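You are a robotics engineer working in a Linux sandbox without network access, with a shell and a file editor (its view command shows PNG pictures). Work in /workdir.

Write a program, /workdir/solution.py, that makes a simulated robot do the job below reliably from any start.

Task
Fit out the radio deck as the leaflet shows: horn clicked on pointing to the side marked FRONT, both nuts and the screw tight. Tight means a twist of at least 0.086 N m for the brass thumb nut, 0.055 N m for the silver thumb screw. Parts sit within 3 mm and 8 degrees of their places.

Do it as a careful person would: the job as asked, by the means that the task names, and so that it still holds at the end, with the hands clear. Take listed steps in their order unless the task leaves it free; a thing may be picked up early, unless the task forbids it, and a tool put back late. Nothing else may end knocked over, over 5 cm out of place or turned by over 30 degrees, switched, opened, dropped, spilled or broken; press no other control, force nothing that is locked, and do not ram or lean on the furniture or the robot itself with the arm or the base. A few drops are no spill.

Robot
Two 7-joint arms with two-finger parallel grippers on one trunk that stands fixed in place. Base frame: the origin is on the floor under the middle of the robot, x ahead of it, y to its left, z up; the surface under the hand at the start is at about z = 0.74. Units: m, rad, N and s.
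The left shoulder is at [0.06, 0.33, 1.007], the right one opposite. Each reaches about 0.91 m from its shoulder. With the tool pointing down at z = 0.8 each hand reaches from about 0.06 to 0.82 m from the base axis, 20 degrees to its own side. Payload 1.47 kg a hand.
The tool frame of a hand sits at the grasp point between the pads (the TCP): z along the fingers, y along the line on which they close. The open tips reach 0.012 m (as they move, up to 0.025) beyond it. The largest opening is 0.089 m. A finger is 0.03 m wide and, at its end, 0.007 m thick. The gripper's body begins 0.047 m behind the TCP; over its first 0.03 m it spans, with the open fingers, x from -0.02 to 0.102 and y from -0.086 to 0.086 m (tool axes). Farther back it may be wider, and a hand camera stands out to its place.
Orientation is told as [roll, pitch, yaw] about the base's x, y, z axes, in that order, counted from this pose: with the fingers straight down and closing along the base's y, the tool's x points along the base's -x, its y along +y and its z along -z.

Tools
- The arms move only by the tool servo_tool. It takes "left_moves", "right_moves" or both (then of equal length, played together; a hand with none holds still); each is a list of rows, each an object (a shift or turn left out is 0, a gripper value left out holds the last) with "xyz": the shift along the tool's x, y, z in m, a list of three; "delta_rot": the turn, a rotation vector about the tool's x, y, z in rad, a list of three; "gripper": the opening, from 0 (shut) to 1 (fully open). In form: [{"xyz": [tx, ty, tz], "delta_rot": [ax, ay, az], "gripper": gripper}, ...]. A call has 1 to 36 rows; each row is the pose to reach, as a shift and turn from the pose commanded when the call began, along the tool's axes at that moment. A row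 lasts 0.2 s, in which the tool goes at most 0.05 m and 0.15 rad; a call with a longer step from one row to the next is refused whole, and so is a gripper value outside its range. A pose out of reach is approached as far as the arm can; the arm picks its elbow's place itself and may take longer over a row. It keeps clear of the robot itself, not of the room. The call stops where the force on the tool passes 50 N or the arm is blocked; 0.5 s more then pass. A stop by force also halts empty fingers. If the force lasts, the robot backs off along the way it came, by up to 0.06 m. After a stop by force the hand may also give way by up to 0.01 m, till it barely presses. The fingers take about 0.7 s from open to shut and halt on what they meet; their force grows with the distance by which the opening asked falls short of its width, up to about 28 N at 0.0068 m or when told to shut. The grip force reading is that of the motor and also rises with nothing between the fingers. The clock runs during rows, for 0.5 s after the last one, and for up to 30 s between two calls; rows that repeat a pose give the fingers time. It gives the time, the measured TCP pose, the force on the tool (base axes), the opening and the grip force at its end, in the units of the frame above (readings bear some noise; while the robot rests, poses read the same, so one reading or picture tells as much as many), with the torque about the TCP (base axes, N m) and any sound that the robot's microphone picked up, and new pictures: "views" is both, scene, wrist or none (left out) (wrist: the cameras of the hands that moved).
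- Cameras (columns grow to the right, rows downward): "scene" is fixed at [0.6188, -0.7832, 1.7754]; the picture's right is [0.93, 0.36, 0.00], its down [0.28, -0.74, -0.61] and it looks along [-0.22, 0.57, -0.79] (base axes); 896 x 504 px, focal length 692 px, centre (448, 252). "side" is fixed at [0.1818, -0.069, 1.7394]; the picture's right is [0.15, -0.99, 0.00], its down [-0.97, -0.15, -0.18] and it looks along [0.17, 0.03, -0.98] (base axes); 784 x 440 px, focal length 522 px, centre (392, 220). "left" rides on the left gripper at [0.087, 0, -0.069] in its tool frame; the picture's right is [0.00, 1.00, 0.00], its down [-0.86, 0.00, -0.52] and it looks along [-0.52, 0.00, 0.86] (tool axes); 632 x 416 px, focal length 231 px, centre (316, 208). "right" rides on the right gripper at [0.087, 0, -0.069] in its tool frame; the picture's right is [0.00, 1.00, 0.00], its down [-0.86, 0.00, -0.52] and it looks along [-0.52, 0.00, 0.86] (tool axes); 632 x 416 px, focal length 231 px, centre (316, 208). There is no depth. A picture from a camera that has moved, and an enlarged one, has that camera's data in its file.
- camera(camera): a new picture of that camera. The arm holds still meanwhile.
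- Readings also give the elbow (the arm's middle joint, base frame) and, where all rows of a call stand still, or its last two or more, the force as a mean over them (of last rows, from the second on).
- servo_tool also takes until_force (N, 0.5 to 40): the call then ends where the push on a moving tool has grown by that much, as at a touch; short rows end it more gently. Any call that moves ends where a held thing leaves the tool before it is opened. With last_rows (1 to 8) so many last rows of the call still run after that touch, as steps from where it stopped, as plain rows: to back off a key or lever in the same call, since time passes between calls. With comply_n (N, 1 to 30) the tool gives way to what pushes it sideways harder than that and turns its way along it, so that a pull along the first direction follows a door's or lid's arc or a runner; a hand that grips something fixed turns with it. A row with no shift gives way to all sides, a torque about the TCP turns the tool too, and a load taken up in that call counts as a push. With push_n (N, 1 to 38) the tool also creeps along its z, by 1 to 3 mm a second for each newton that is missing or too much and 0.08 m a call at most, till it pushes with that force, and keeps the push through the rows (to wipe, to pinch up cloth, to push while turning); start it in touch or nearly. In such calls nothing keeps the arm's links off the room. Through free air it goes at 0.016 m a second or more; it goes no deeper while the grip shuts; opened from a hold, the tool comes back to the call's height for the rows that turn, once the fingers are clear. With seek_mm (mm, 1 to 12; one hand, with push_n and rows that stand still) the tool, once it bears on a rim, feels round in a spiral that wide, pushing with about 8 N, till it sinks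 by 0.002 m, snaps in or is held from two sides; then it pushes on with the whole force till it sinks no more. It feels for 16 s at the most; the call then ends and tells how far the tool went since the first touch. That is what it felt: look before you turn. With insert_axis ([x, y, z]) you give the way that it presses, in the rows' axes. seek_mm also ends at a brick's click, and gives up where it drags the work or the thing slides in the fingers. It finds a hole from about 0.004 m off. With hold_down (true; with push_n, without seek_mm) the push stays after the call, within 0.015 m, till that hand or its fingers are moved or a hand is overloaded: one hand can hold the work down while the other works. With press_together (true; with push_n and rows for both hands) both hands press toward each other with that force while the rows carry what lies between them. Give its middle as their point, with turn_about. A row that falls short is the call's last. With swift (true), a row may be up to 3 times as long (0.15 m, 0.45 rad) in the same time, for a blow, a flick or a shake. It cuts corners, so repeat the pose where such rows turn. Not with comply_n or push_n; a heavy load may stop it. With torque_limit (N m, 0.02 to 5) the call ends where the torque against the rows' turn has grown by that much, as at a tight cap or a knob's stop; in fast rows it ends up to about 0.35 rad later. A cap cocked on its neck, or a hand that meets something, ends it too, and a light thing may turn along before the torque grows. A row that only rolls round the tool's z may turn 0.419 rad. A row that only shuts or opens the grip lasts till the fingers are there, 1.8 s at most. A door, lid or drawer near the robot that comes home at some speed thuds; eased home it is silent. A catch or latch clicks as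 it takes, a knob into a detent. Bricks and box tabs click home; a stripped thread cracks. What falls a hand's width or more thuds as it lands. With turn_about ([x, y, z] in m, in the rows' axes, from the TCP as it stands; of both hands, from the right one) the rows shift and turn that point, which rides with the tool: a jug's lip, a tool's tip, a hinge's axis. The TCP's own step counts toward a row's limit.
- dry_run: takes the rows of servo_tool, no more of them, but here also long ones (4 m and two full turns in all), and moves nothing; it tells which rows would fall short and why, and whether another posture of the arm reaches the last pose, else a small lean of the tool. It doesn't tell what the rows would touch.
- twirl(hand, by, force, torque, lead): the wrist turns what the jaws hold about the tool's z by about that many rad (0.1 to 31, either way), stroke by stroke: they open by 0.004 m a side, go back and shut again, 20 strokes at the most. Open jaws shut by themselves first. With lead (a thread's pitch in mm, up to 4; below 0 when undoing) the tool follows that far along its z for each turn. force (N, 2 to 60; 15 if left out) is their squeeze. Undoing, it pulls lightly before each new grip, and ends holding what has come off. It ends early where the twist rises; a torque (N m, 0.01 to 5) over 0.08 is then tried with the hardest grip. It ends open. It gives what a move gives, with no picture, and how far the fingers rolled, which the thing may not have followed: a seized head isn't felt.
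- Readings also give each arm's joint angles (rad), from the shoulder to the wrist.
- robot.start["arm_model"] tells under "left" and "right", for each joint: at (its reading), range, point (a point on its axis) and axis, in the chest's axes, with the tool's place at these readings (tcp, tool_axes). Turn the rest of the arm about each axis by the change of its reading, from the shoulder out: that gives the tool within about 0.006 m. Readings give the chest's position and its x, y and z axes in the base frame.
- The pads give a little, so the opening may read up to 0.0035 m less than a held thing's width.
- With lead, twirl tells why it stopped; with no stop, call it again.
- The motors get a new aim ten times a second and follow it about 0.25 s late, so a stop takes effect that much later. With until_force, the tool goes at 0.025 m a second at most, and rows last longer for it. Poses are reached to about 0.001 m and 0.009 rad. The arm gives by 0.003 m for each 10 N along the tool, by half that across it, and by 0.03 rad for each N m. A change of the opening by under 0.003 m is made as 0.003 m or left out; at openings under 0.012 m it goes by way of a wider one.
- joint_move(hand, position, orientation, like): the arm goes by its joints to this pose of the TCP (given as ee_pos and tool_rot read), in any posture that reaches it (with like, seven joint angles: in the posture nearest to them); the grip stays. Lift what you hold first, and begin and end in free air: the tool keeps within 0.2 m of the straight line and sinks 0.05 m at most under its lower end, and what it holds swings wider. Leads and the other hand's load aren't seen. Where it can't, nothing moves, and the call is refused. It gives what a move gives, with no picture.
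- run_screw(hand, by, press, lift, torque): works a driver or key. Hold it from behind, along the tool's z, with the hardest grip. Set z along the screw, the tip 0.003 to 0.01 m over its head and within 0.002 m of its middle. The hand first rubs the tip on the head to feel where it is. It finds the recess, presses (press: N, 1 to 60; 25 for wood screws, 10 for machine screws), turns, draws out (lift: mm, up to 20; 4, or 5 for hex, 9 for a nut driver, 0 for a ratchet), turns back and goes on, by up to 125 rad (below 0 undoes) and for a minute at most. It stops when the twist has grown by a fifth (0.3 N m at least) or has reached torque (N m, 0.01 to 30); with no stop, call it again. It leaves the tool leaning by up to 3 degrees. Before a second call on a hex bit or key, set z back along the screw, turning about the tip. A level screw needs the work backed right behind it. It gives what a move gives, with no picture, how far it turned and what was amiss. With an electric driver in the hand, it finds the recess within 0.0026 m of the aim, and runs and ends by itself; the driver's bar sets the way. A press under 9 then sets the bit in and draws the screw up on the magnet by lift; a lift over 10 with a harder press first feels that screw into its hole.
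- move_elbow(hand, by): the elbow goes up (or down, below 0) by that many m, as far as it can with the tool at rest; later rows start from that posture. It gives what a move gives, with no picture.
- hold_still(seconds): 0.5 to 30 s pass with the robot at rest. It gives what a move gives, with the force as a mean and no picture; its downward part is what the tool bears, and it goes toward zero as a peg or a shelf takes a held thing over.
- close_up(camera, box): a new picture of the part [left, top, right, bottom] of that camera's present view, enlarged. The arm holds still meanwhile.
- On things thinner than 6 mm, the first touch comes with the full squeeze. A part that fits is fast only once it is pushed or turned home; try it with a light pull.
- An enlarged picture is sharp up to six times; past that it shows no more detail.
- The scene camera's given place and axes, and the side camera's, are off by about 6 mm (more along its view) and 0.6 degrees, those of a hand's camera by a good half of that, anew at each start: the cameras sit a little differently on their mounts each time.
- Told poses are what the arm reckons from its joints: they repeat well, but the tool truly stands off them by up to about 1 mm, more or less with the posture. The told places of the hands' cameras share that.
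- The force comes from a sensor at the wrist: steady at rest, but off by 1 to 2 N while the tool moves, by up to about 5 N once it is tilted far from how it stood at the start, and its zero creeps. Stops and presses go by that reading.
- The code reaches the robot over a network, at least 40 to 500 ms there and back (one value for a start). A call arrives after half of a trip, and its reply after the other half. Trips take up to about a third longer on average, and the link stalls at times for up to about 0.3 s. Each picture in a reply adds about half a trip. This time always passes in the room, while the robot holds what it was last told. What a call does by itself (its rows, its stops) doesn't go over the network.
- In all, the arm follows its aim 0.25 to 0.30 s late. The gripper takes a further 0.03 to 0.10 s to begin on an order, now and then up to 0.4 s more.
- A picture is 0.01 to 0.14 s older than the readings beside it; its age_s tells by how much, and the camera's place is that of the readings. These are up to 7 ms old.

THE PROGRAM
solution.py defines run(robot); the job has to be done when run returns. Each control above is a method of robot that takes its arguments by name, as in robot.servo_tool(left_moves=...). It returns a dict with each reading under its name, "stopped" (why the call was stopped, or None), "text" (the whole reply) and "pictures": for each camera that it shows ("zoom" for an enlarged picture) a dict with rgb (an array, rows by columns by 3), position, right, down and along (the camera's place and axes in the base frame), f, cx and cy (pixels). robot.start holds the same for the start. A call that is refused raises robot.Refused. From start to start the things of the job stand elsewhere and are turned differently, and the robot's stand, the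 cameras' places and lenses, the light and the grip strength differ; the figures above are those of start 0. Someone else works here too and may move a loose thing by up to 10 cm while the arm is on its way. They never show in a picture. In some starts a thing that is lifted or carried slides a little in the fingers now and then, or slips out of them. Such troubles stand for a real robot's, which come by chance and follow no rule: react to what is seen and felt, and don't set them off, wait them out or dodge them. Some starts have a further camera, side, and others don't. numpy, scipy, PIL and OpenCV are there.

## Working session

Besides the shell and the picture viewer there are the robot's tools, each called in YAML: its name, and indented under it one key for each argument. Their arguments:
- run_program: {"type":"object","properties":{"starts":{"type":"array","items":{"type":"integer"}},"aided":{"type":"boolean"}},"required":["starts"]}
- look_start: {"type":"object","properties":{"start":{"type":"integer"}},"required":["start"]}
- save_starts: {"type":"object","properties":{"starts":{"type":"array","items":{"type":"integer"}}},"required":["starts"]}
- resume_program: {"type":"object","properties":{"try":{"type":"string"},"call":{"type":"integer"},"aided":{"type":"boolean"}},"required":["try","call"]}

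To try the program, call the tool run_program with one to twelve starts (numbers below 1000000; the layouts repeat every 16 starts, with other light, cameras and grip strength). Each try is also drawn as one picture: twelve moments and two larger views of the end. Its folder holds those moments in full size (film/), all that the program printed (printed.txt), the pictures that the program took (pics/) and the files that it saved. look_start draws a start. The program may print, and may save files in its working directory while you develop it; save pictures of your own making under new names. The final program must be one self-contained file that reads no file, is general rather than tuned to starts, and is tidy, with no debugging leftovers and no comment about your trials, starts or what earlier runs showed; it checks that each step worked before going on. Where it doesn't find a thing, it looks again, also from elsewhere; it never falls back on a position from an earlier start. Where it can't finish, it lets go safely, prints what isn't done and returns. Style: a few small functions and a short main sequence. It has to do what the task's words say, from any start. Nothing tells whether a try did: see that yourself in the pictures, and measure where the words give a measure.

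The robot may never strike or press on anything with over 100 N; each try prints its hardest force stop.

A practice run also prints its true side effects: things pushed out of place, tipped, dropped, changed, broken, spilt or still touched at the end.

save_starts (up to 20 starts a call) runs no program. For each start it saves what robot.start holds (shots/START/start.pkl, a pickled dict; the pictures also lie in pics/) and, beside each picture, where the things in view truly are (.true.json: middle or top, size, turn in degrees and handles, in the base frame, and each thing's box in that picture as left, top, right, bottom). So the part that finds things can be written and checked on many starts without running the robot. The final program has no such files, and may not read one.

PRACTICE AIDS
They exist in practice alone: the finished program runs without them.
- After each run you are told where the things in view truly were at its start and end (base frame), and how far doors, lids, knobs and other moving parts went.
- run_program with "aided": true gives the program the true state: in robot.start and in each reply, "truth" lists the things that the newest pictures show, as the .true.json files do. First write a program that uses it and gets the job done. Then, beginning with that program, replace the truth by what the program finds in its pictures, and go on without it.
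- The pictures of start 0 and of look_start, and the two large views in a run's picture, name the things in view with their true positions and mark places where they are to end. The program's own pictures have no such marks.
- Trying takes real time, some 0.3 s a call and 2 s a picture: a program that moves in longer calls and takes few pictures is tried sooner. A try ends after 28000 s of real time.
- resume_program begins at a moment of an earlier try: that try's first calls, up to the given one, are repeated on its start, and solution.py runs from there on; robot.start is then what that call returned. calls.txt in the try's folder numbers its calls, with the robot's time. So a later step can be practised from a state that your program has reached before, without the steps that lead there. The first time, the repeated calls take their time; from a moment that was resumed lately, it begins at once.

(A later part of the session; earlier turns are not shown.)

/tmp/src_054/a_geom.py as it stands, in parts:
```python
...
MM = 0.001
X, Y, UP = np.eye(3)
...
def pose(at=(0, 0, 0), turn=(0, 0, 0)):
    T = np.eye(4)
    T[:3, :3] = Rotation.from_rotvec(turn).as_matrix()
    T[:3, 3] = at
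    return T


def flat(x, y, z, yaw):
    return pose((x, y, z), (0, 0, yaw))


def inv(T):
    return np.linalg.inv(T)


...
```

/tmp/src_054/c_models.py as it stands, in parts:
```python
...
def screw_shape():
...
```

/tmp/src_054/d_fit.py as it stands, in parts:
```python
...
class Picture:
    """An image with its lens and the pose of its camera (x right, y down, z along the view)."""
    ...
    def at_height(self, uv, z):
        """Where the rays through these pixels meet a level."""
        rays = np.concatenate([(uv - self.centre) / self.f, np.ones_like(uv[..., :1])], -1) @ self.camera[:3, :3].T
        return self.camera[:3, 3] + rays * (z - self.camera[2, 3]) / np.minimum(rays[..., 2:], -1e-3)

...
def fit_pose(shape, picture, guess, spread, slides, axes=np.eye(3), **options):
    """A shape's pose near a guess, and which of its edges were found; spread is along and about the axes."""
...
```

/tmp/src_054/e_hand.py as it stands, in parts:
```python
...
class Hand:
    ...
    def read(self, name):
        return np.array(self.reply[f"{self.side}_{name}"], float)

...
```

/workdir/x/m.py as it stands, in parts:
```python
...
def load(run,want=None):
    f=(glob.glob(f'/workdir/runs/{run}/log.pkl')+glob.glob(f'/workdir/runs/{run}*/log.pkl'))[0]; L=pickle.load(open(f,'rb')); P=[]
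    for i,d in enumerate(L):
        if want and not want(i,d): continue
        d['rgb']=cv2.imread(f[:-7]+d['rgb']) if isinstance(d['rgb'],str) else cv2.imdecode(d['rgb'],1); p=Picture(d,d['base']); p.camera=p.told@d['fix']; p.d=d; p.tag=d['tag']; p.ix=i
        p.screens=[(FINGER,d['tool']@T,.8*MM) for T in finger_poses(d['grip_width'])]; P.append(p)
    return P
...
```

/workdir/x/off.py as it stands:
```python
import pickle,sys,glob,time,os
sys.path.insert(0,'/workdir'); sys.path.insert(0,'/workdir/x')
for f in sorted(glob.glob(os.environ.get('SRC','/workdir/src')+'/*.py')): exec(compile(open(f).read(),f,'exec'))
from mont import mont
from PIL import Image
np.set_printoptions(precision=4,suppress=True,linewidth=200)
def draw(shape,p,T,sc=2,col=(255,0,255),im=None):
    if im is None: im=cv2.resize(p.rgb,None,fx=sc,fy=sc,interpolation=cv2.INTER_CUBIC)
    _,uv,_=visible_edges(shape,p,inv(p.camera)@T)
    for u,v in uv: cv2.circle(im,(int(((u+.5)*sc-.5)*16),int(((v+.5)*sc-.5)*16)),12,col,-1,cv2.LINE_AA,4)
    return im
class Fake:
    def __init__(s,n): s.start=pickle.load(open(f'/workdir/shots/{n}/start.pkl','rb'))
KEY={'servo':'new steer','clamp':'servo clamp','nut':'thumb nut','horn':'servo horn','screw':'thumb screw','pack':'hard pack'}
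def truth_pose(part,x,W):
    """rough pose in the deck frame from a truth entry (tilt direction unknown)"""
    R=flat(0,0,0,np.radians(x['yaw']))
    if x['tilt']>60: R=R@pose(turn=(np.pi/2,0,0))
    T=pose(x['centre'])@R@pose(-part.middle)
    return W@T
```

View /workdir/v/a.png

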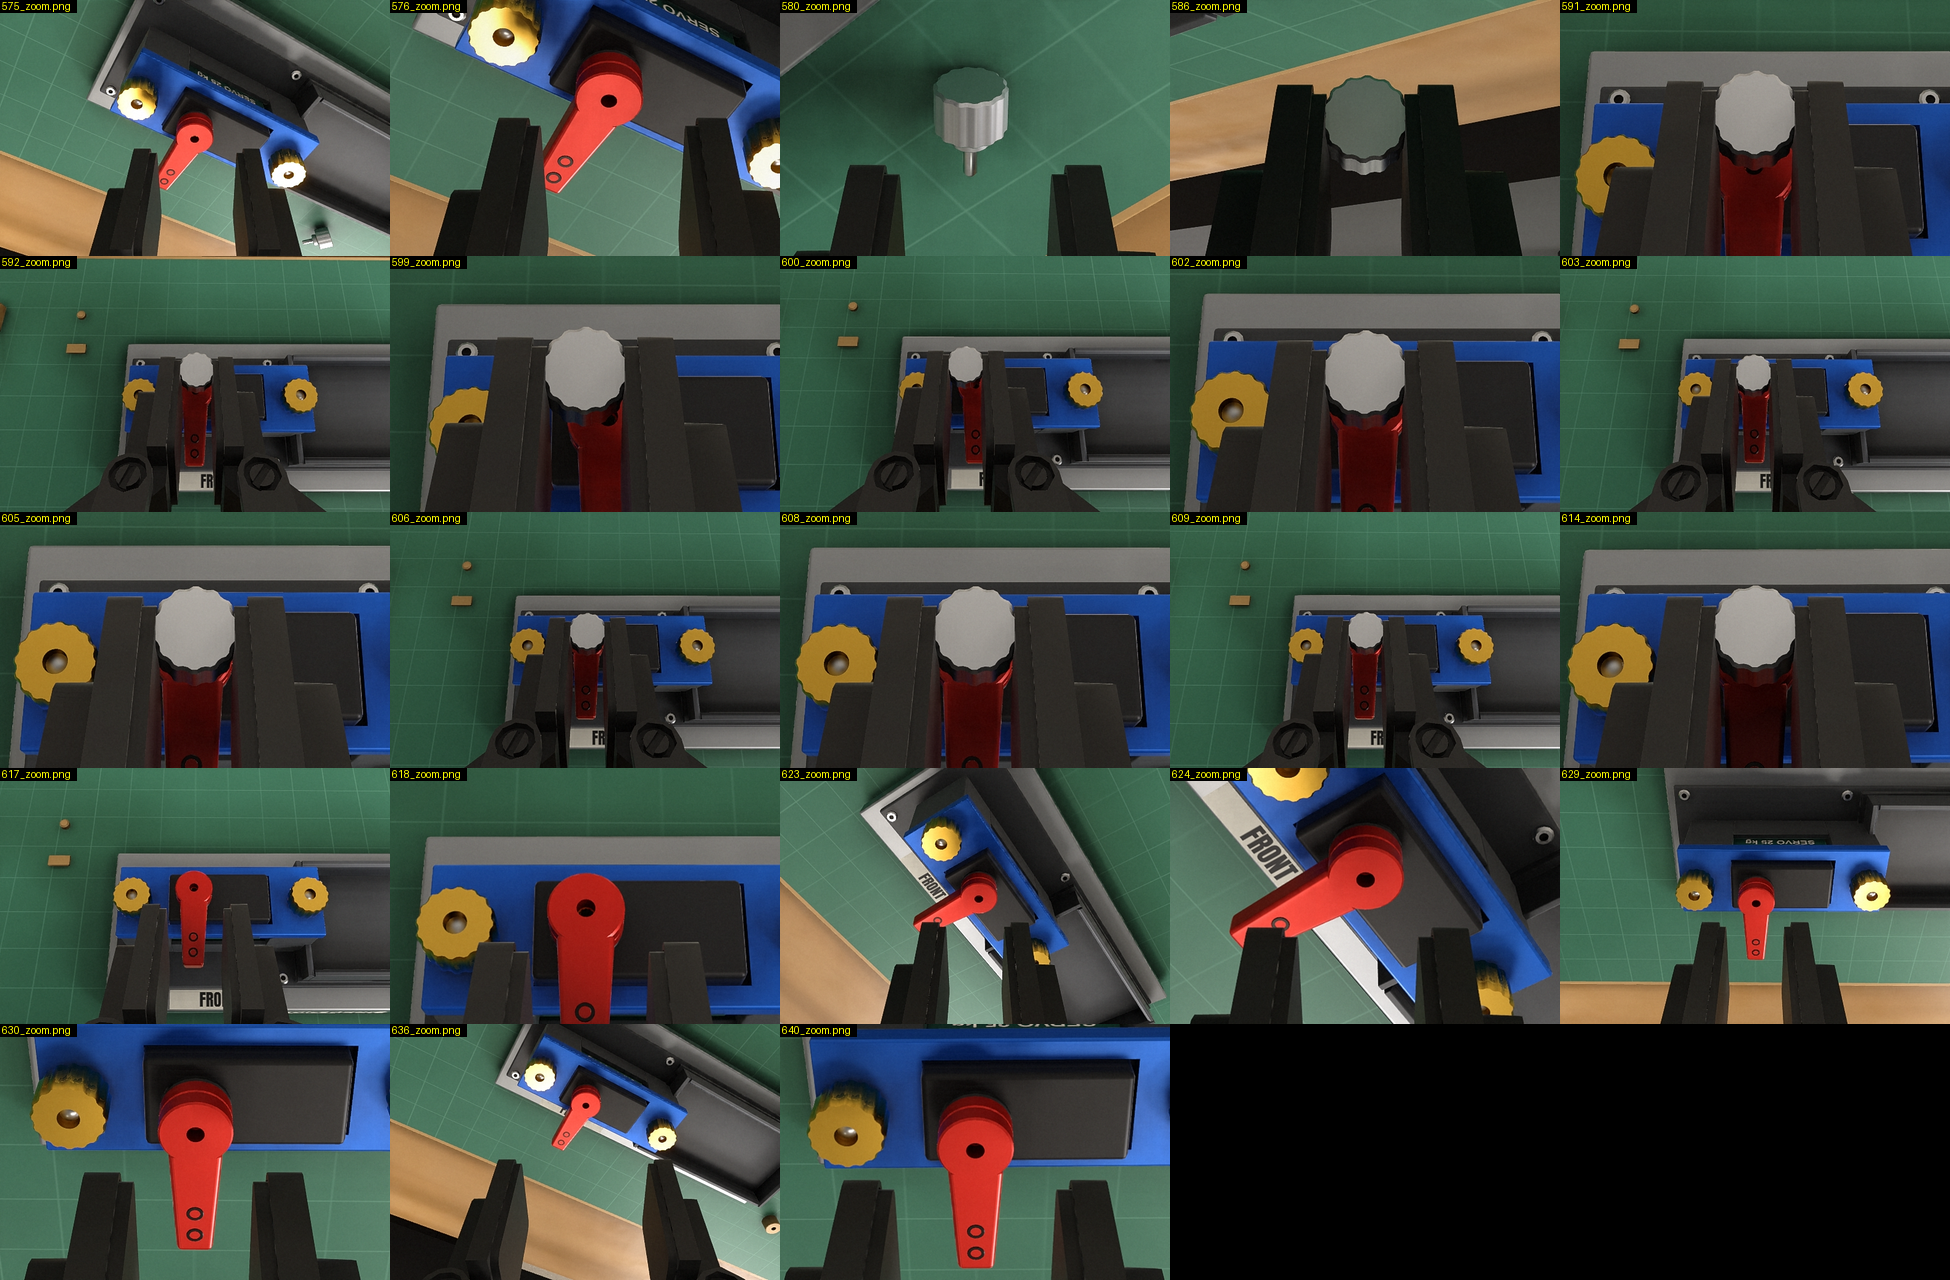

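View /workdir/v/b.png

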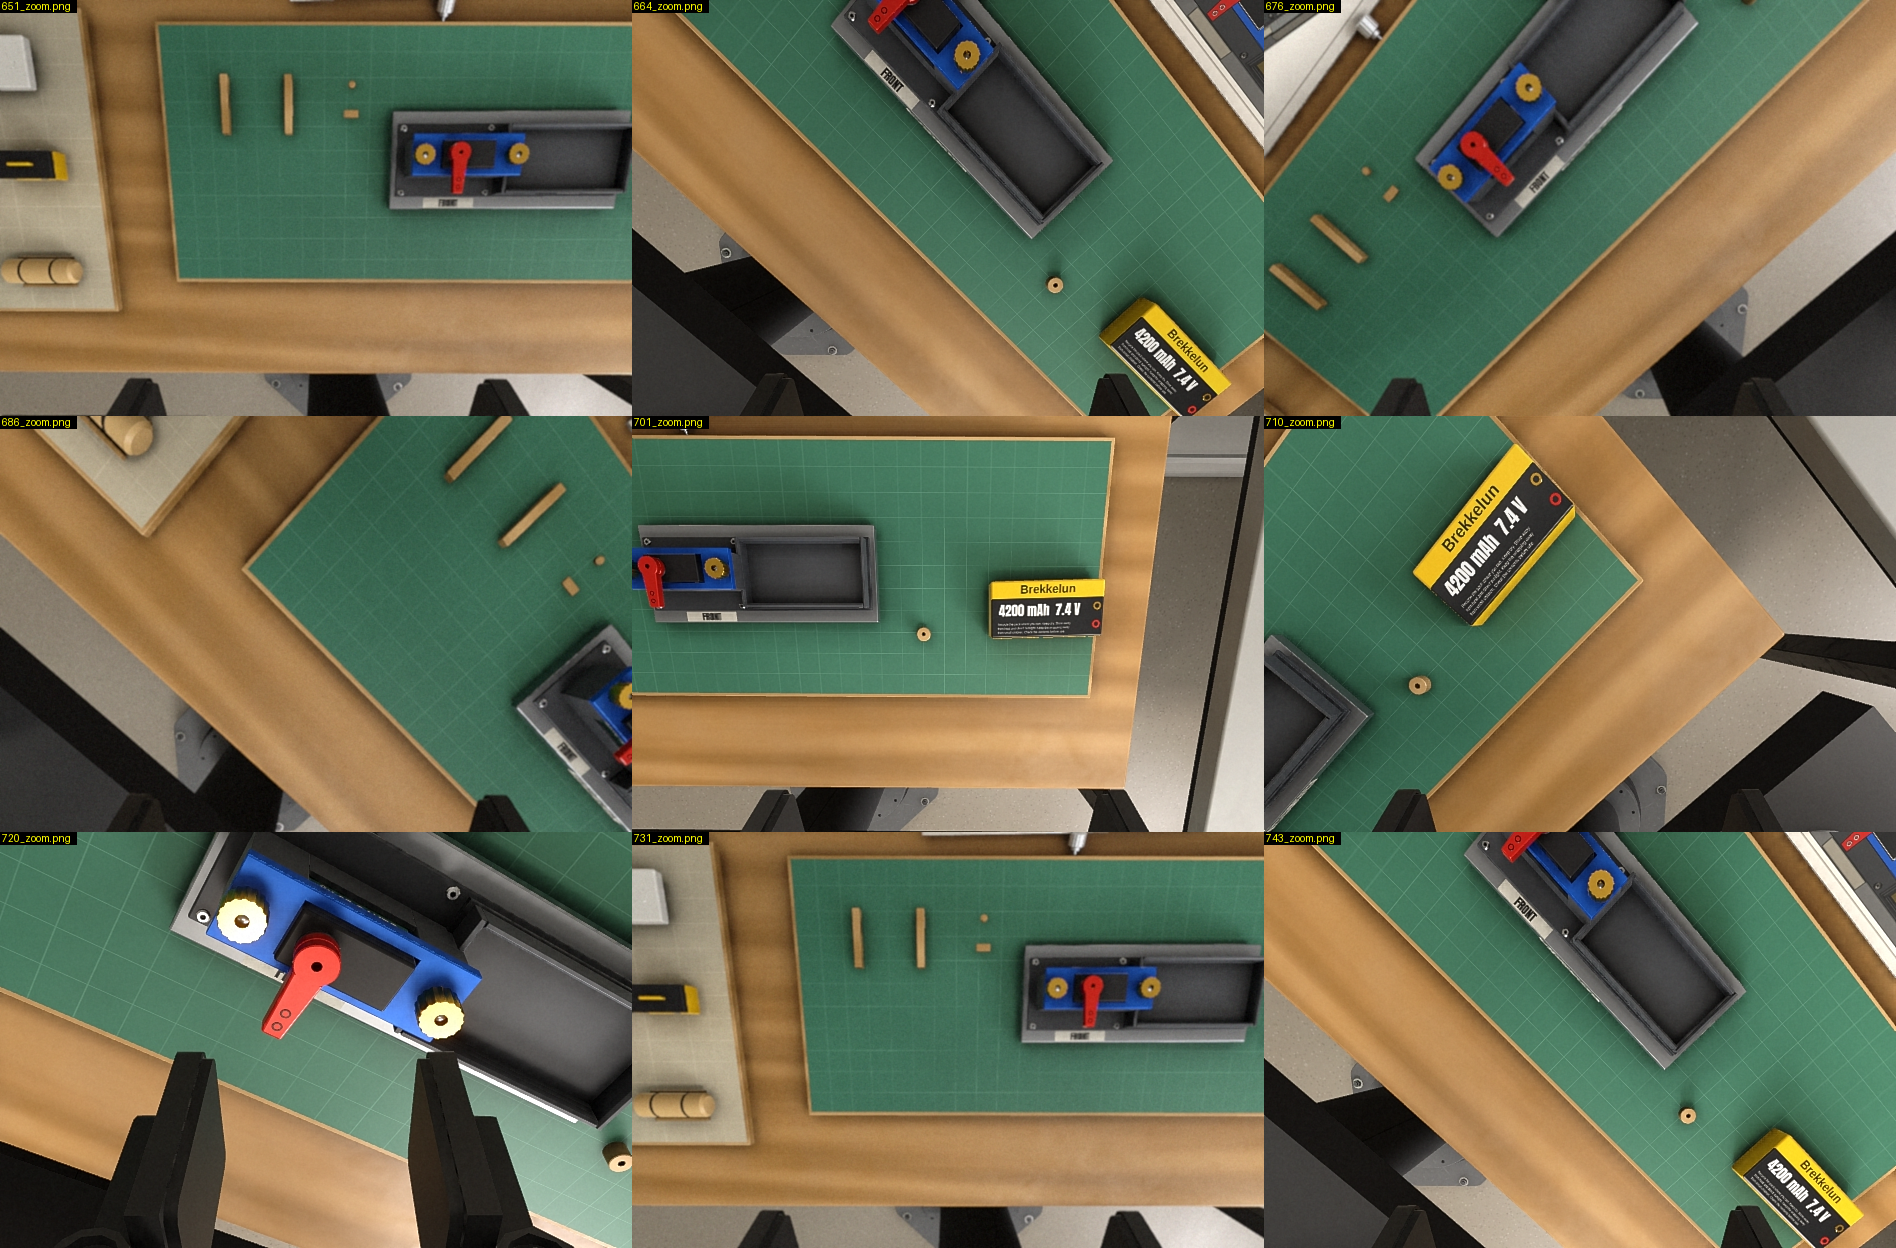

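```bash
cd /workdir && cat > x/t38.py <<'E'
exec(open('/workdir/x/off.py').read())
import json
def pic(run,n,W,kind='zoom'):
    f=f'/workdir/runs/{run}/pics/{n:03d}_{kind}'; d=json.load(open(f+'.json')); d['rgb']=np.array(Image.open(f+'.png').convert('RGB')); return Picture(d,W)
if __name__=='__main__':
    W=inv(flat(0.46,-0.1,0.75,-np.pi/2)); S=screw_shape()
    for n in (586,591,599,602,605,608,614):
        p=pic('054_start93',n,W); C=p.camera
        best=None
        for z in np.arange(50,80,3):
            T=pose(p.at_height(np.array([316.,200.]),z*MM+0.019)-0.019*UP)
            T,found=fit_pose(S,p,T,(0.005,0.005,0.004,0.02,0.02,0.001),(5,2))
            if best is None or found.mean()>best[0]: best=found.mean(),T
        print(n,'cam',(C[:3,3]*1e3).round(1),'along',C[:3,2].round(3),'screw',(best[1][:3,3]*1e3).round(1),round(best[0],2))
E
python x/t38.py; grep -h -A4 "gauge shift" runs/051_start{9,11}/full.txt runs/049*/full.txt runs/050*/full.txt | cut -c1-150; grep -h -B1 "gauge shift" runs/051_start{9,11}/full.txt | cut -c1-150; sed -n '/^def press/,/return self.reply/p' src/e_hand.py
```

```text
586 cam [149.3  22.2  62.1] along [-0.575 -0.71  -0.406] screw [165.9  42.1  50. ] 0.0
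591 cam [-59.7 -31.8 203.5] along [-0.007  0.409 -0.913] screw [-62.3   1.   66.9] 0.79
599 cam [-63.9 -32.5 203.4] along [-0.007  0.408 -0.913] screw [-66.3  -0.   67.5] 0.78
602 cam [-60.7 -35.7 202.2] along [-0.007  0.408 -0.913] screw [-63.1  -3.7  68.8] 0.78
605 cam [-59.5 -36.2 201. ] along [-0.007  0.408 -0.913] screw [-62.   -3.6  64.5] 0.78
608 cam [-59.7 -36.4 202.4] along [-0.007  0.408 -0.913] screw [-62.1  -4.   66.9] 0.77
614 cam [-60.5 -37.7 193.4] along [-0.004  0.43  -0.903] screw [-62.6  -3.   60.9] 0.84
    gauge shift [-0.5 -0.   0.6]
    until_force [507] t 784.2 part [-57.4   0.9  63. ] F [0.  0.4 0.1] T [ 0.   -0.01 -0.03] w 0.0122 stopped in row 4 (right hand): touch
    push_n,comply_n [508] t 786.9 part [-57.6   1.1  63. ] F [0.5 0.9 4.3] T [ 0.09 -0.01 -0.03] w 0.0122 
    push_n,seek_mm [510] t 792.3 part [-59.5  -0.8  58.1] F [0.4 0.  0.4] T [ 0.    0.01 -0.02] w 0.0122 the right tool went since the first touch: [-
measure [515] screw est [-57.58  -1.45  60.18] r[  0.1  -0.1 -89.7] | true-est [ 1.1  0.6 -2. ] yaw -11 tilt 0 #163
--
    gauge shift [ 0.1  0.  -0.1]
    until_force [720] t 1511.8 part [-57.9  -0.2  58.8] F [ 0.1  0.2 -1.9] T [0.07 0.01 0.06] w 0.0119 
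    push_n,comply_n [721] t 1514.6 part [-58.3   0.   58.6] F [-0.3 -0.2  5. ] T [0.22 0.02 0.1 ] w 0.0119 
measure [727] screw est [-57.74  -0.59  60.66] r[  0.   -0.  -90.1] | true-est [ 0.6  1.  -1.8] yaw 11 tilt 0 #195
SNAP to_pack call 727
--
    gauge shift [ 0.1  0.  -0.1]
    until_force [572] t 939.5 part [-58.4  -0.4  59. ] F [-0.1  0.1 -0.7] T [-0.03  0.01 -0.02] w 0.0122 stopped in row 4 (right hand): touch
    push_n,comply_n [573] t 942.1 part [-58.4  -0.4  59. ] F [-0.5 -0.4  5.5] T [-0.07  0.02 -0.03] w 0.0122 
measure [579] screw est [-58.06   0.14  59.24] r[ 0.1 -0.1 30.1] | true-est [ 0.3 -1.3 -0.9] yaw 18 tilt 0 #14
--
    gauge shift [ 0.4  0.  -0.5]
    until_force [579] t 975.6 part [-58.4   0.6  60.5] F [ 0.2  0.  -0.7] T [ 0.08  0.01 -0.01] w 0.012 stopped in row 4 (right hand): touch
    push_n,comply_n [580] t 978.2 part [-58.4   0.5  60.4] F [-0.2  0.6  5.5] T [ 0.12  0.07 -0.01] w 0.012 
measure [586] screw est [-58.26   0.48  60.23] r[ -0.1  -0.2 -90.1] | true-est [ 0.3  0.7 -1.2] yaw 12 tilt 0 #37
    until_force [494] t 778.0 part [-58.4  -3.3  64.8] F [0.1 1.1 0.7] T [-0.07 -0.01 -0.02] w 0.0122 stopped in row 8 (right hand): touch
    gauge shift [-0.5 -0.   0.6]
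--
    until_force [706] t 1501.7 part [-58.6  -4.6  63.9] F [ 0.6 -0.3 -0.9] T [0.14 0.02 0.1 ] w 0.0119 stopped in row 8 (right hand): touch
    gauge shift [ 0.1  0.  -0.1]
```

```bash
cd /workdir; ls; cat src/*.py | diff - solution.py && echo same; cat /tmp/src_054/*.py | diff - solution.py && echo same054; wc solution.py; ls src
```

```text
__pycache__
mk.sh
mont.py
pics
runs
shots
show.py
show2.py
solution.py
src
start0
v
x
same
same054
 1687 10506 79774 solution.py
a_geom.py
b_shape.py
c_models.py
d_fit.py
e_hand.py
f_plan.py
g_move.py
h_see.py
i_find.py
j_carry.py
k_fit.py
```

```bash
cd /workdir; cat src/k_fit.py
```

```text
# ---------------------------------------------------------------- the steps of the leaflet

NUT_TWIST, SCREW_TWIST = 0.086, 0.055


def sits(part, T, level):
    """Whether a pose is one in the part's seat. What is yet to be fastened must be turned the more exactly."""
    aside, turn = norm((T - part.seat)[:2, 3]), turn_of(inv(part.like(part.seat, T)) @ T)
    limits = (0.2, 0.2, 0.07) if level > part.home else (0.06, 0.06, 0.135)
    return aside < 2.5 * MM and part.home - 6 * MM < T[2, 3] < part.level + 1.7 * MM and (abs(turn) < limits).all()


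def check_seat(job, hand, part, level):
    """Makes sure by eye, from up to three sides, that a part sits in its seat and no higher than a level."""
    for look in range(3):
        if look:
            step_round(job, hand, part)
        T = measure(job, hand, part, level)
        part.seated = T is not None and sits(part, T, level)
        if part.seated and T[2, 3] < level + 1.7 * MM:
            part.pose = flat(*T[:2, 3], level, yaw_of(T))
            return
    raise Trouble("it is not all the way down" if part.seated else "it does not sit in its seat")


def aim_at_spline(job, servo, horn):
    """The servo has play in its well; the horn goes where its spline has come to stand."""
    T = measure(job, job.hand, servo, servo.home)
    horn.seat[:2, 3] = apply(servo.pose if T is None else T, (-0.01, 0, 0.044))[:2]


def stand_over(job, tips, opening, yaws):
    """Brings the handier arm upright over a place. Returns it, and its pose with the finger tips there."""
    relief = job.relief()
    stands = [flat(*tips + tip_reach(opening) * UP, yaw) @ DOWN for yaw in yaws]
    hand, stand = min(((hand, T) for hand in job.hands for T in stands),
                      key=lambda pair: 0.5 * pair[0].parked + pair[0].strain(pair[1]) + 0.2 * abs(pair[0].roll(pair[1])))
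    bring_out(job, hand, relief)
    travel(hand, raised(stand, 0.022), relief, margin=0.006, opening=max(opening, 0.018))
    see_deck(job, hand, tips)
    return hand, stand


def point_to_front(job, horn):
    """The horn swivels on the spline as it is let go. Shutting the fingers on its arm sets it straight."""
    tips = horn.seat[:3, 3] + (0, -0.029, 0.0015)
    for _ in range(3):
        hand, stand = stand_over(job, tips, 0.045, (-np.pi / 2, np.pi / 2))
        if descend(hand, stand):
            hand.grip(0.018)
            hand.grip(0)
            hand.grip(0.03)
        glide(hand, [raised(stand, 0.022)])
        T = measure(job, hand, horn, horn.level)
        if T is None or not 0.035 < abs(yaw_of(T)) < 0.2:
            return
        tips[0] -= 0.015 * yaw_of(T)


def put_on(job, part):
    hand, seat = fetch(job, part)
    insert(job, hand, part, seat)
    let_go(hand, part)
    if part.name == "horn" and not part.fast:
        point_to_front(job, part)
    check_seat(job, job.hand, part, part.level)


def click_on(job, horn):
    """Presses on the horn's hub with the shut fingers, harder and harder until it snaps onto the spline."""
    hand, stand = stand_over(job, np.r_[horn.seat[:2, 3], 0.068], 0, YAWS)
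    hand.grip(0)
    hand.straight(stand, 0.005)
    hand.straight(raised(stand, -0.008), 0.002, until_force=2)
    horn.fast = horn.fast or any("snap" in hand.press(force, comply_n=1) for force in (12, 22, 28, 34))
    glide(hand, [raised(stand, 0.02)])
    hand.grip(0.025)
    check_seat(job, hand, horn, horn.home)
    if not horn.fast:
        horn.seated = False
        raise Trouble("it does not click on")


def wind_back(hand, stand, yaw, opening):
    """Opens the fingers, centres them afresh and turns them to a yaw."""
    now = yaw_of(inv(stand) @ hand.tool)
    hand.follow([hand.tool, stand @ flat(0, 0, 0, now)], opening)
    hand.twist(yaw - now, opening)


def turn_home(hand, stand, opening, sweep, twist):
    """Turns what stands between the fingers, stroke by stroke, until it has resisted three times running."""
    stops = 0
    for _ in range(int(70 / sweep)):
        wind_back(hand, stand, -sweep / 2, opening)
        stops = 0 if hand.twist(sweep, 0, torque_limit=1.25 * twist) else stops + 1
        if stops == 3 or hand.width < opening - 0.008:
            return


def tighten(job, part, tips, sweep, twist):
    """Turns a nut or the screw home with the finger tips at a height, and on until it bears well over twist."""
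    opening = part.widths[0] + 0.005
    hand, stand = stand_over(job, np.r_[part.seat[:2, 3], tips], opening, YAWS if sweep > 1 else (0, np.pi))
    if not descend(hand, stand):
        raise Trouble("the fingers do not get round it")
    stand = raised(stand, hand.tool[2, 3] - stand[2, 3])
    turn_home(hand, stand, opening, sweep, twist)
    wind_back(hand, stand, -0.3, opening)
    part.fast = "torque asked" in (hand.call("twirl", by=0.6, force=30, torque=twist + 0.035)["stopped"] or "")
    wind_back(hand, stand, 0, opening)
    glide(hand, [raised(stand, 0.022)])
    check_seat(job, hand, part, part.home)
    if not part.fast:
        raise Trouble("it does not come tight")


def put_aside(job, hand, part):
    """Sets a held part down on the board, to be taken afresh. It is carried high, for it may hang in any way."""
    lift(hand, part, 2 * part.radius)
    relief = job.relief(without=part)
    stops = stops_for(part, relief, part.rests)
    costs = [grasp_costs([hand], relief, part, T, ROOM_TO_TAKE)[0, part.grasp] + part.offset(T, part.pose)[1] for T in stops]
    as_held = pose((*free_spots(relief, part.radius)[0], 0)) @ part.resting(pose(turn=turn_of(part.pose)))
    set_down(job, hand, part, stops[np.argmin(costs)] if np.isfinite(costs).any() else as_held, 2 * part.radius)


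def unload(job, hand, part):
    """Gives what is still in the fingers something to stand on: what it has slipped onto, a free spot, or what is below."""
    def touch_down(by):
        return not hand.straight(raised(hand.tool, -by), 0.003, until_force=3)
    slipped, hand.gripped = not hand.gripped, 0
    hand.grip(0)
    hand.grip(0)  # the first order is cut short if the part is just leaving
    if hand.width > 2 * MM and not (slipped and touch_down(0.006)):
        with suppress(Trouble, hand.robot.Refused):
            put_aside(job, hand, part)
        if part.held is not None:
            touch_down(0.3)


def look_below(job, hand, part):
    """A part that left the fingers may have dropped into its seat, or lie right below."""
    if norm((part.pose - part.seat)[:2, 3]) < 0.012:
        with suppress(Trouble):
            return check_seat(job, hand, part, part.level)
    relief, place = job.relief(without=part), part.place
    place[2] = min(place[2], relief.wide[relief.cells(place)] + part.middle[2])
    if part.round:  # it tumbles as it falls
        part.pose = None
    recognise(job, part, hand, place)


def withdraw(job, part):
    """After a failed step: empties the fingers, draws the hand up, and looks where the part and the deck have got to."""
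    hand = job.hand
    if part.held is not None:
        unload(job, hand, part)
    lost = part.held is not None
    hand.grip(max(hand.width + 0.004, 0.018))
    if lost:
        part.pose, part.held = hand.tool @ part.held, None
    hand.straight(raised(hand.tool, 0.03))
    if lost:
        look_below(job, hand, part)
    hand, _ = stand_over(job, np.r_[part.seat[:2, 3], 0.1], 0.04, YAWS)
    if part.pose is None:
        recognise(job, part, hand, apply(raised(part.seat, 0.01), part.middle))


def fit(job, part, fasten=None, *settings):
    """Puts a part on and fastens it, with fresh tries after trouble."""
    for _ in range(10):
        try:
            if not (part.seated or part.fast):
                put_on(job, part)
            if fasten:
                fasten(job, part, *settings)
            part.done = True
            return
        except (Trouble, job.hand.robot.Refused) as trouble:
            print(f"{part.name}: {trouble}")
            with suppress(Trouble, job.hand.robot.Refused):
                withdraw(job, part)
    raise Trouble(f"the {part.name} could not be fitted")


def assemble(job):
    servo, clamp, first_nut, second_nut, horn, screw, pack = job.parts
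    find_deck(job)
    for hand in job.hands:
        calibrate(job, hand)
    search(job, job.parts, job.hand.tool[:3, 3])
    fit(job, servo)
    fit(job, clamp)
    fit(job, first_nut, tighten, 0.0548, 2.6, NUT_TWIST)
    fit(job, second_nut, tighten, 0.0548, 0.72, NUT_TWIST)  # short strokes, for the servo's boss stands close by
    aim_at_spline(job, servo, horn)
    fit(job, horn, click_on)
    screw.seat[:2, 3] = horn.pose[:2, 3]
    fit(job, screw, tighten, 0.0655, 2.6, SCREW_TWIST)
    fit(job, pack)


def run(robot):
    job = Job(robot)
    try:
        assemble(job)
    except (Trouble, robot.Refused) as trouble:
        print(f"Stopped: {trouble}. Not done: {', '.join(part.name for part in job.parts if not part.done)}.")
    with suppress(Trouble, robot.Refused):
        park(job.hand, job.relief())
```

```bash
cd /workdir; cat src/j_carry.py; ls runs/054*/ ; ls runs | tail -20
```

```text
# ---------------------------------------------------------------- taking, carrying and lining up

def backed(T, by):
    return T @ pose((0, 0, -by))


def above(part, tool):
    """The tool pose drawn back from a grasp until the finger tips are well clear of the part."""
    return backed(tool, tip_reach(0.02) - apply(inv(tool) @ part.pose, part.shape.points)[:, 2].min() + 0.016)


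def viewpoint(hand, relief, part, tool, opening):
    """The pose over a grasp to look from; more upright where the camera would be too low to judge distance."""
    points = np.vstack([finger_points(opening), body_points(opening)])
    for share in (1, 0.7, 0.4) if tool[2, 0] < -0.3 else ():
        T = above(part, turned(tool, share * swing(tool[:3, 2], -UP), part.place))
        if hand.strain(T) < 2 and relief.gap(relief.near, T, points) > 6 * MM:
            return T
    return above(part, tool)


def descend(hand, goal):
    """Goes down to a pose, staying a little higher if it touches just short of it. Tells whether it got near enough."""
    if not hand.straight(goal, 0.004, until_force=6) and norm(hand.tool[:3, 3] - goal[:3, 3]) < 3 * MM:
        hand.straight(raised(goal, max(0, hand.tool[2, 3] - goal[2, 3]) + 0.7 * MM))
    return abs((inv(hand.read_pose()) @ goal)[2, 3]) < 2 * MM


def draw_out(job, part):
    """Pinches a part that is hemmed in wherever the fingers get at it, and draws it toward the open."""
    hand, stand, opening, way = rough_plan(job.hands, job.relief(without=part), part)
    bring_out(job, hand, job.relief())
    travel(hand, above(part, stand), job.relief(), opening=opening)
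    if descend(hand, stand):
        hand.grip(0)
        hand.straight(pose(way) @ hand.tool, 0.003, until_force=8)
        hand.grip(hand.width + ROOM_TO_TAKE)
    hand.straight(above(part, hand.tool), 0.008)
    part.pose = pose(way) @ part.pose
    recognise(job, part, hand, part.place)


def approach(job, part):
    """Brings a hand over the part, looking again until it lies where the plan has it."""
    for _ in range(7):
        if part.pose is None:
            search(job, [part], job.hand.tool[:3, 3])
        if part.pose is None:
            raise Trouble("it is nowhere to be seen")
        choice = plan(job.hands, job.relief(without=part), part)
        if choice is None:
            draw_out(job, part)
            continue
        hand, grasp, goal, seated = choice
        planned, relief, opening = part.pose, job.relief(), part.widths[grasp] + ROOM_TO_TAKE
        bring_out(job, hand, relief)
        travel(hand, viewpoint(hand, relief, part, planned @ part.grasps[grasp], opening), relief, opening=opening)
        recognise(job, part, hand, part.place)
        if part.pose is not None and np.less(part.offset(part.pose, planned), (0.004, 0.1)).all():
            part.pose = part.like(part.pose, planned)
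            return choice
    raise Trouble("no hand gets at it")


def take(hand, part, grasp):
    """Goes down round the part, shuts the fingers and lifts it."""
    tool = part.pose @ part.grasps[grasp]
    start = above(part, tool)
    glide(hand, [start] * 2)
    if descend(hand, tool):
        short = inv(hand.read_pose()) @ tool
        hand.grip(0)
        if -0.004 < hand.width - part.widths[grasp] < 0.003:
            part.grasp, hand.gripped = grasp, hand.width
            part.held = pose(short[:3, 3] * (1, 0, 1), turn_of(short) * Y) @ inv(part.grasps[grasp])
            return lift(hand, part, 0.025)
        hand.grip(part.widths[grasp] + ROOM_TO_TAKE)
    part.misses.append(tool)
    hand.straight(start)
    raise Trouble("the fingers did not get round it")


def lift(hand, part, by):
    """Lifts the held part, or lets it go where it holds on to something."""
    if not hand.straight(raised(hand.tool, by), 0.005, until_force=8):
        let_go(hand, part)
        raise Trouble("it does not come loose")


def sight_line(hand, part):
    """From the camera to the held part, in the tool's frame. Along it, pictures tell little."""
    return unit(apply(part.held, part.middle) - hand.mount[:3, 3])


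def refit(part, picture, guess, spread, slides, axes=np.eye(3)):
    """A part's pose near a guess, and the share of its edges found. A poor fit is begun again from other guesses."""
    def fit_from(start):
        T, found = fit_pose(part.shape, picture, start, spread, slides, axes)
        return T, found.mean(), found.sum()
    first = fit_from(guess)
    others = [turned(guess, by * axis, guess[:3, 3]) for axis in axes.T for by in (-0.3, -0.15, 0.15, 0.3)]
    others += [raised(guess, by * MM) for by in (-3, -6, -9)]
    fits = [fit_from(start) for start in others if first[1] < 0.85 and not part.round]
    return max([first] + [fit for fit in fits if fit[1] > first[1] + 0.08 and fit[2] > first[2]], key=lambda fit: fit[1])[:2]


def see_held(hand, part, fresh=False):
    """Finds how the part sits in the fingers: freshly taken, or where it has slid to. Tells whether it was made out."""
    picture = hand.picture(apply(hand.tool @ part.held, part.middle), part.radius + 0.005)
    part.pose = guess = hand.tool @ part.held
    axes, spread = hand.tool[:3, :3], (0.002, 0.0004, 0.001, 0.01, 0.08, 0.02)
    if part.round and abs(sight_line(hand, part) @ part.held[:3, 2]) > 0.93:
        axes, spread = guess[:3, :3], (0.002, 0.002, 0.00001, 0.0005, 0.0005, 0.001)
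    elif not fresh:
        aside, down = (0.003, 0.00001) if part.name == "screw" else (0.001, 0.004)  # the screw's depth is found by touch
        axes, spread = pose(turn=swing(axes[:, 2], -UP))[:3, :3] @ axes, (aside, 0.0004, down, 0.01, 0.08, 0.02)
    T, share = refit(part, picture, guess, spread, (5, 2), axes)
    now, before = (picture.project(apply(each, part.shape.points)) for each in (part.like(T, guess), guess))
    moved = norm(now - before).max() * norm(part.place - picture.camera[:3, 3]) / picture.f
    if share > 0.5 and (fresh or moved > 0.3 * MM):
        part.pose = part.like(T, guess)
        part.held = inv(hand.tool) @ part.pose
    return share > 0.5


def check_held(hand, part, fresh=False):
    if not see_held(hand, part, fresh):
        raise Trouble("it is not in the fingers as it should be")


def see_deck(job, hand, point):
    """Anchors the hand afresh to the deck round a point. Over the tray the view is wider, for the pack hides it."""
    picture = job.screen(hand.picture(point, 0.08 if point[0] > 0.02 else 0.05), DECK)
    for slack, slides in ((1, (4, 2)), (4, (16, 6, 3))):
        spread = (0.002 * slack, 0.002 * slack, 0.0005, 0.001, 0.001, 0.01 * slack)
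        deck, found = fit_pose(DECK, picture, np.eye(4), spread, slides)
        if found.mean() > 0.55:
            return hand.anchor(deck)


def carry(job, hand, part, goal, margin=0.012):
    travel(hand, goal @ inv(part.held), job.relief(without=part), apply(part.held, part.shape.points[::5]), margin)


def line_up(job, hand, part, goal, tries):
    """Brings the held part to a pose over the deck, by eye."""
    for _ in range(tries):
        check_held(hand, part)
        see_deck(job, hand, goal[:3, 3])
        now = hand.tool @ part.held
        by = inv(now) @ part.like(goal, now)
        off = norm(apply(by, part.shape.points) - part.shape.points).max()
        if off < 0.6 * MM:
            return
        gain = 1 if off > 2 * MM else 0.6
        hand.straight(now @ pose(gain * by[:3, 3], gain * turn_of(by)) @ inv(part.held), 0.005)


def let_go(hand, part, room=ROOM_TO_LEAVE):
    part.pose, part.held, hand.gripped = hand.read_pose() @ part.held, None, 0
    hand.grip(hand.width + room)
    hand.straight(above(part, hand.tool), 0.008)


def set_down(job, hand, part, goal, margin=0.02):
    carry(job, hand, part, raised(goal, margin), margin)
    see_held(hand, part)
    hand.straight(raised(part.like(goal, part.pose), -0.004) @ inv(part.held), 0.002, until_force=3)
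    let_go(hand, part, ROOM_TO_TAKE)


def fetch(job, part):
    """Gets the part into a grasp that suits its seat, setting it down on the way if need be."""
    for _ in range(5):
        hand, grasp, goal, seated = approach(job, part)
        take(hand, part, grasp)
        check_held(hand, part, fresh=True)
        if seated:
            return hand, goal
        set_down(job, hand, part, goal)
    raise Trouble("no grasp was found that suits its seat")


def gauge(hand, part):
    """Touches the horn beside its hole with the screw's tip, to learn how far the screw stands out of the fingers."""
    hand.straight(hand.tool @ pose(-np.copysign(3.8 * MM, hand.tool[1, 1]) * Y))
    if hand.straight(raised(hand.tool, -0.016), 0.0015, until_force=2):
        raise Trouble("its tip does not meet the horn")
    hand.press(4)  # so light a stop may be the sensor's own unrest
    tool, ray = hand.read_pose(), sight_line(hand, part)
    part.held = pose(ray * (part.entry - (tool @ part.held)[2, 3]) / (ray @ tool[2, :3])) @ part.held
    hand.straight(raised(hand.tool, 0.003))


def feel_round(hand):
    """Seeks the way in along a spiral, and goes back toward its middle if it ran to its end. Returns the report."""
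    start = hand.tool
    report = hand.press(5, seek_mm=2)
    if "held from two sides" not in report:
        hand.straight(raised(start, hand.tool[2, 3] - start[2, 3]), 0.001, until_force=3)
    return report


def insert(job, hand, part, seat):
    """Lowers the held part into its seat. Where it catches, the hand gives way sideways, feels round, and looks again."""
    def place():
        return (hand.read_pose() @ part.held)[:3, 3]
    ready = raised(seat, part.entry + 1 * MM - seat[2, 3])
    over = pose(part.lead_in) @ ready
    carry(job, hand, part, over)
    for _ in range(3):
        line_up(job, hand, part, over, 1)
        if part.name == "screw":
            gauge(hand, part)
        line_up(job, hand, part, ready, 4)
        hand.straight(raised(hand.tool, seat[2, 3] - place()[2] - 1.5 * MM), 0.002, until_force=3)
        report = hand.press(5, comply_n=1)
        if place()[2] > part.inside:
            report += feel_round(hand)
        part.fast = part.name == "horn" and "snap" in report
        centred = norm((place() - seat[:3, 3])[:2]) < 2.4 * MM
        check_held(hand, part)
        if part.fast or centred and place()[2] < part.inside + 1.4 * MM * ("held from two sides" in report):
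            return
        lift(hand, part, over[2, 3] - place()[2])
    raise Trouble("it does not go in")


def measure(job, hand, part, level):
    """Looks for a part in its seat, at a level or as high as it was let go. Returns its pose, or None."""
    seat = part.like(part.seat, part.pose)
    see_deck(job, hand, seat[:3, 3])
    picture = job.screen(hand.picture(apply(seat, part.middle), part.radius + 0.009), part)
    tilt, yaws = (0.1, (0, -0.2, 0.2)) if level > part.home and not part.round else (0.02, (0,))
    guesses = [raised(seat, z - seat[2, 3]) @ flat(0, 0, 0, yaw) for z in {level, part.level} for yaw in yaws]
    T, share = max((refit(part, picture, guess, (0.001, 0.001, 0.003, tilt, tilt, 0.1), (4, 2)) for guess in guesses),
                   key=lambda fit: fit[1])
    return T if share > (0.55 if likeness(part.shape, picture, T) > 0.15 else 0.8) else None


def step_round(job, hand, part):
    """Brings the hand upright over a part's seat, with the camera on another side."""
    yaw, top = yaw_of(hand.tool @ DOWN), max(apply(T, part.shape.points)[:, 2].max() for T in (part.seat, part.pose))
    views = [flat(*part.seat[:2, 3], top + 0.04, yaw + turn) @ DOWN for turn in (-1.0, 1.0)]
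    travel(hand, min(views, key=hand.strain), job.relief(), margin=0.008)
runs/054_start82/:
calls.txt
film
film.png
pics
printed.txt
solution.py

runs/054_start83/:
calls.txt
film
film.png
pics
printed.txt
solution.py

runs/054_start85/:
calls.txt
film
film.png
pics
printed.txt
solution.py

runs/054_start86/:
calls.txt
film
film.png
pics
printed.txt
solution.py

runs/054_start88/:
calls.txt
film
film.png
pics
printed.txt
solution.py

runs/054_start89/:
calls.txt
film
film.png
pics
printed.txt
solution.py

runs/054_start90/:
calls.txt
film
film.png
pics
printed.txt
solution.py

runs/054_start91/:
calls.txt
film
film.png
pics
printed.txt
solution.py

runs/054_start92/:
calls.txt
film
film.png
pics
printed.txt
solution.py

runs/054_start93/:
calls.txt
film
film.png
pics
printed.txt
solution.py

runs/054_start94/:
calls.txt
film
film.png
pics
printed.txt
solution.py

runs/054_start95/:
calls.txt
film
film.png
pics
printed.txt
solution.py
052_start80
052_start81
052_start84
052_start87
053_start4
053_start50
053_start53
053_start75
054_start82
054_start83
054_start85
054_start86
054_start88
054_start89
054_start90
054_start91
054_start92
054_start93
054_start94
054_start95
```

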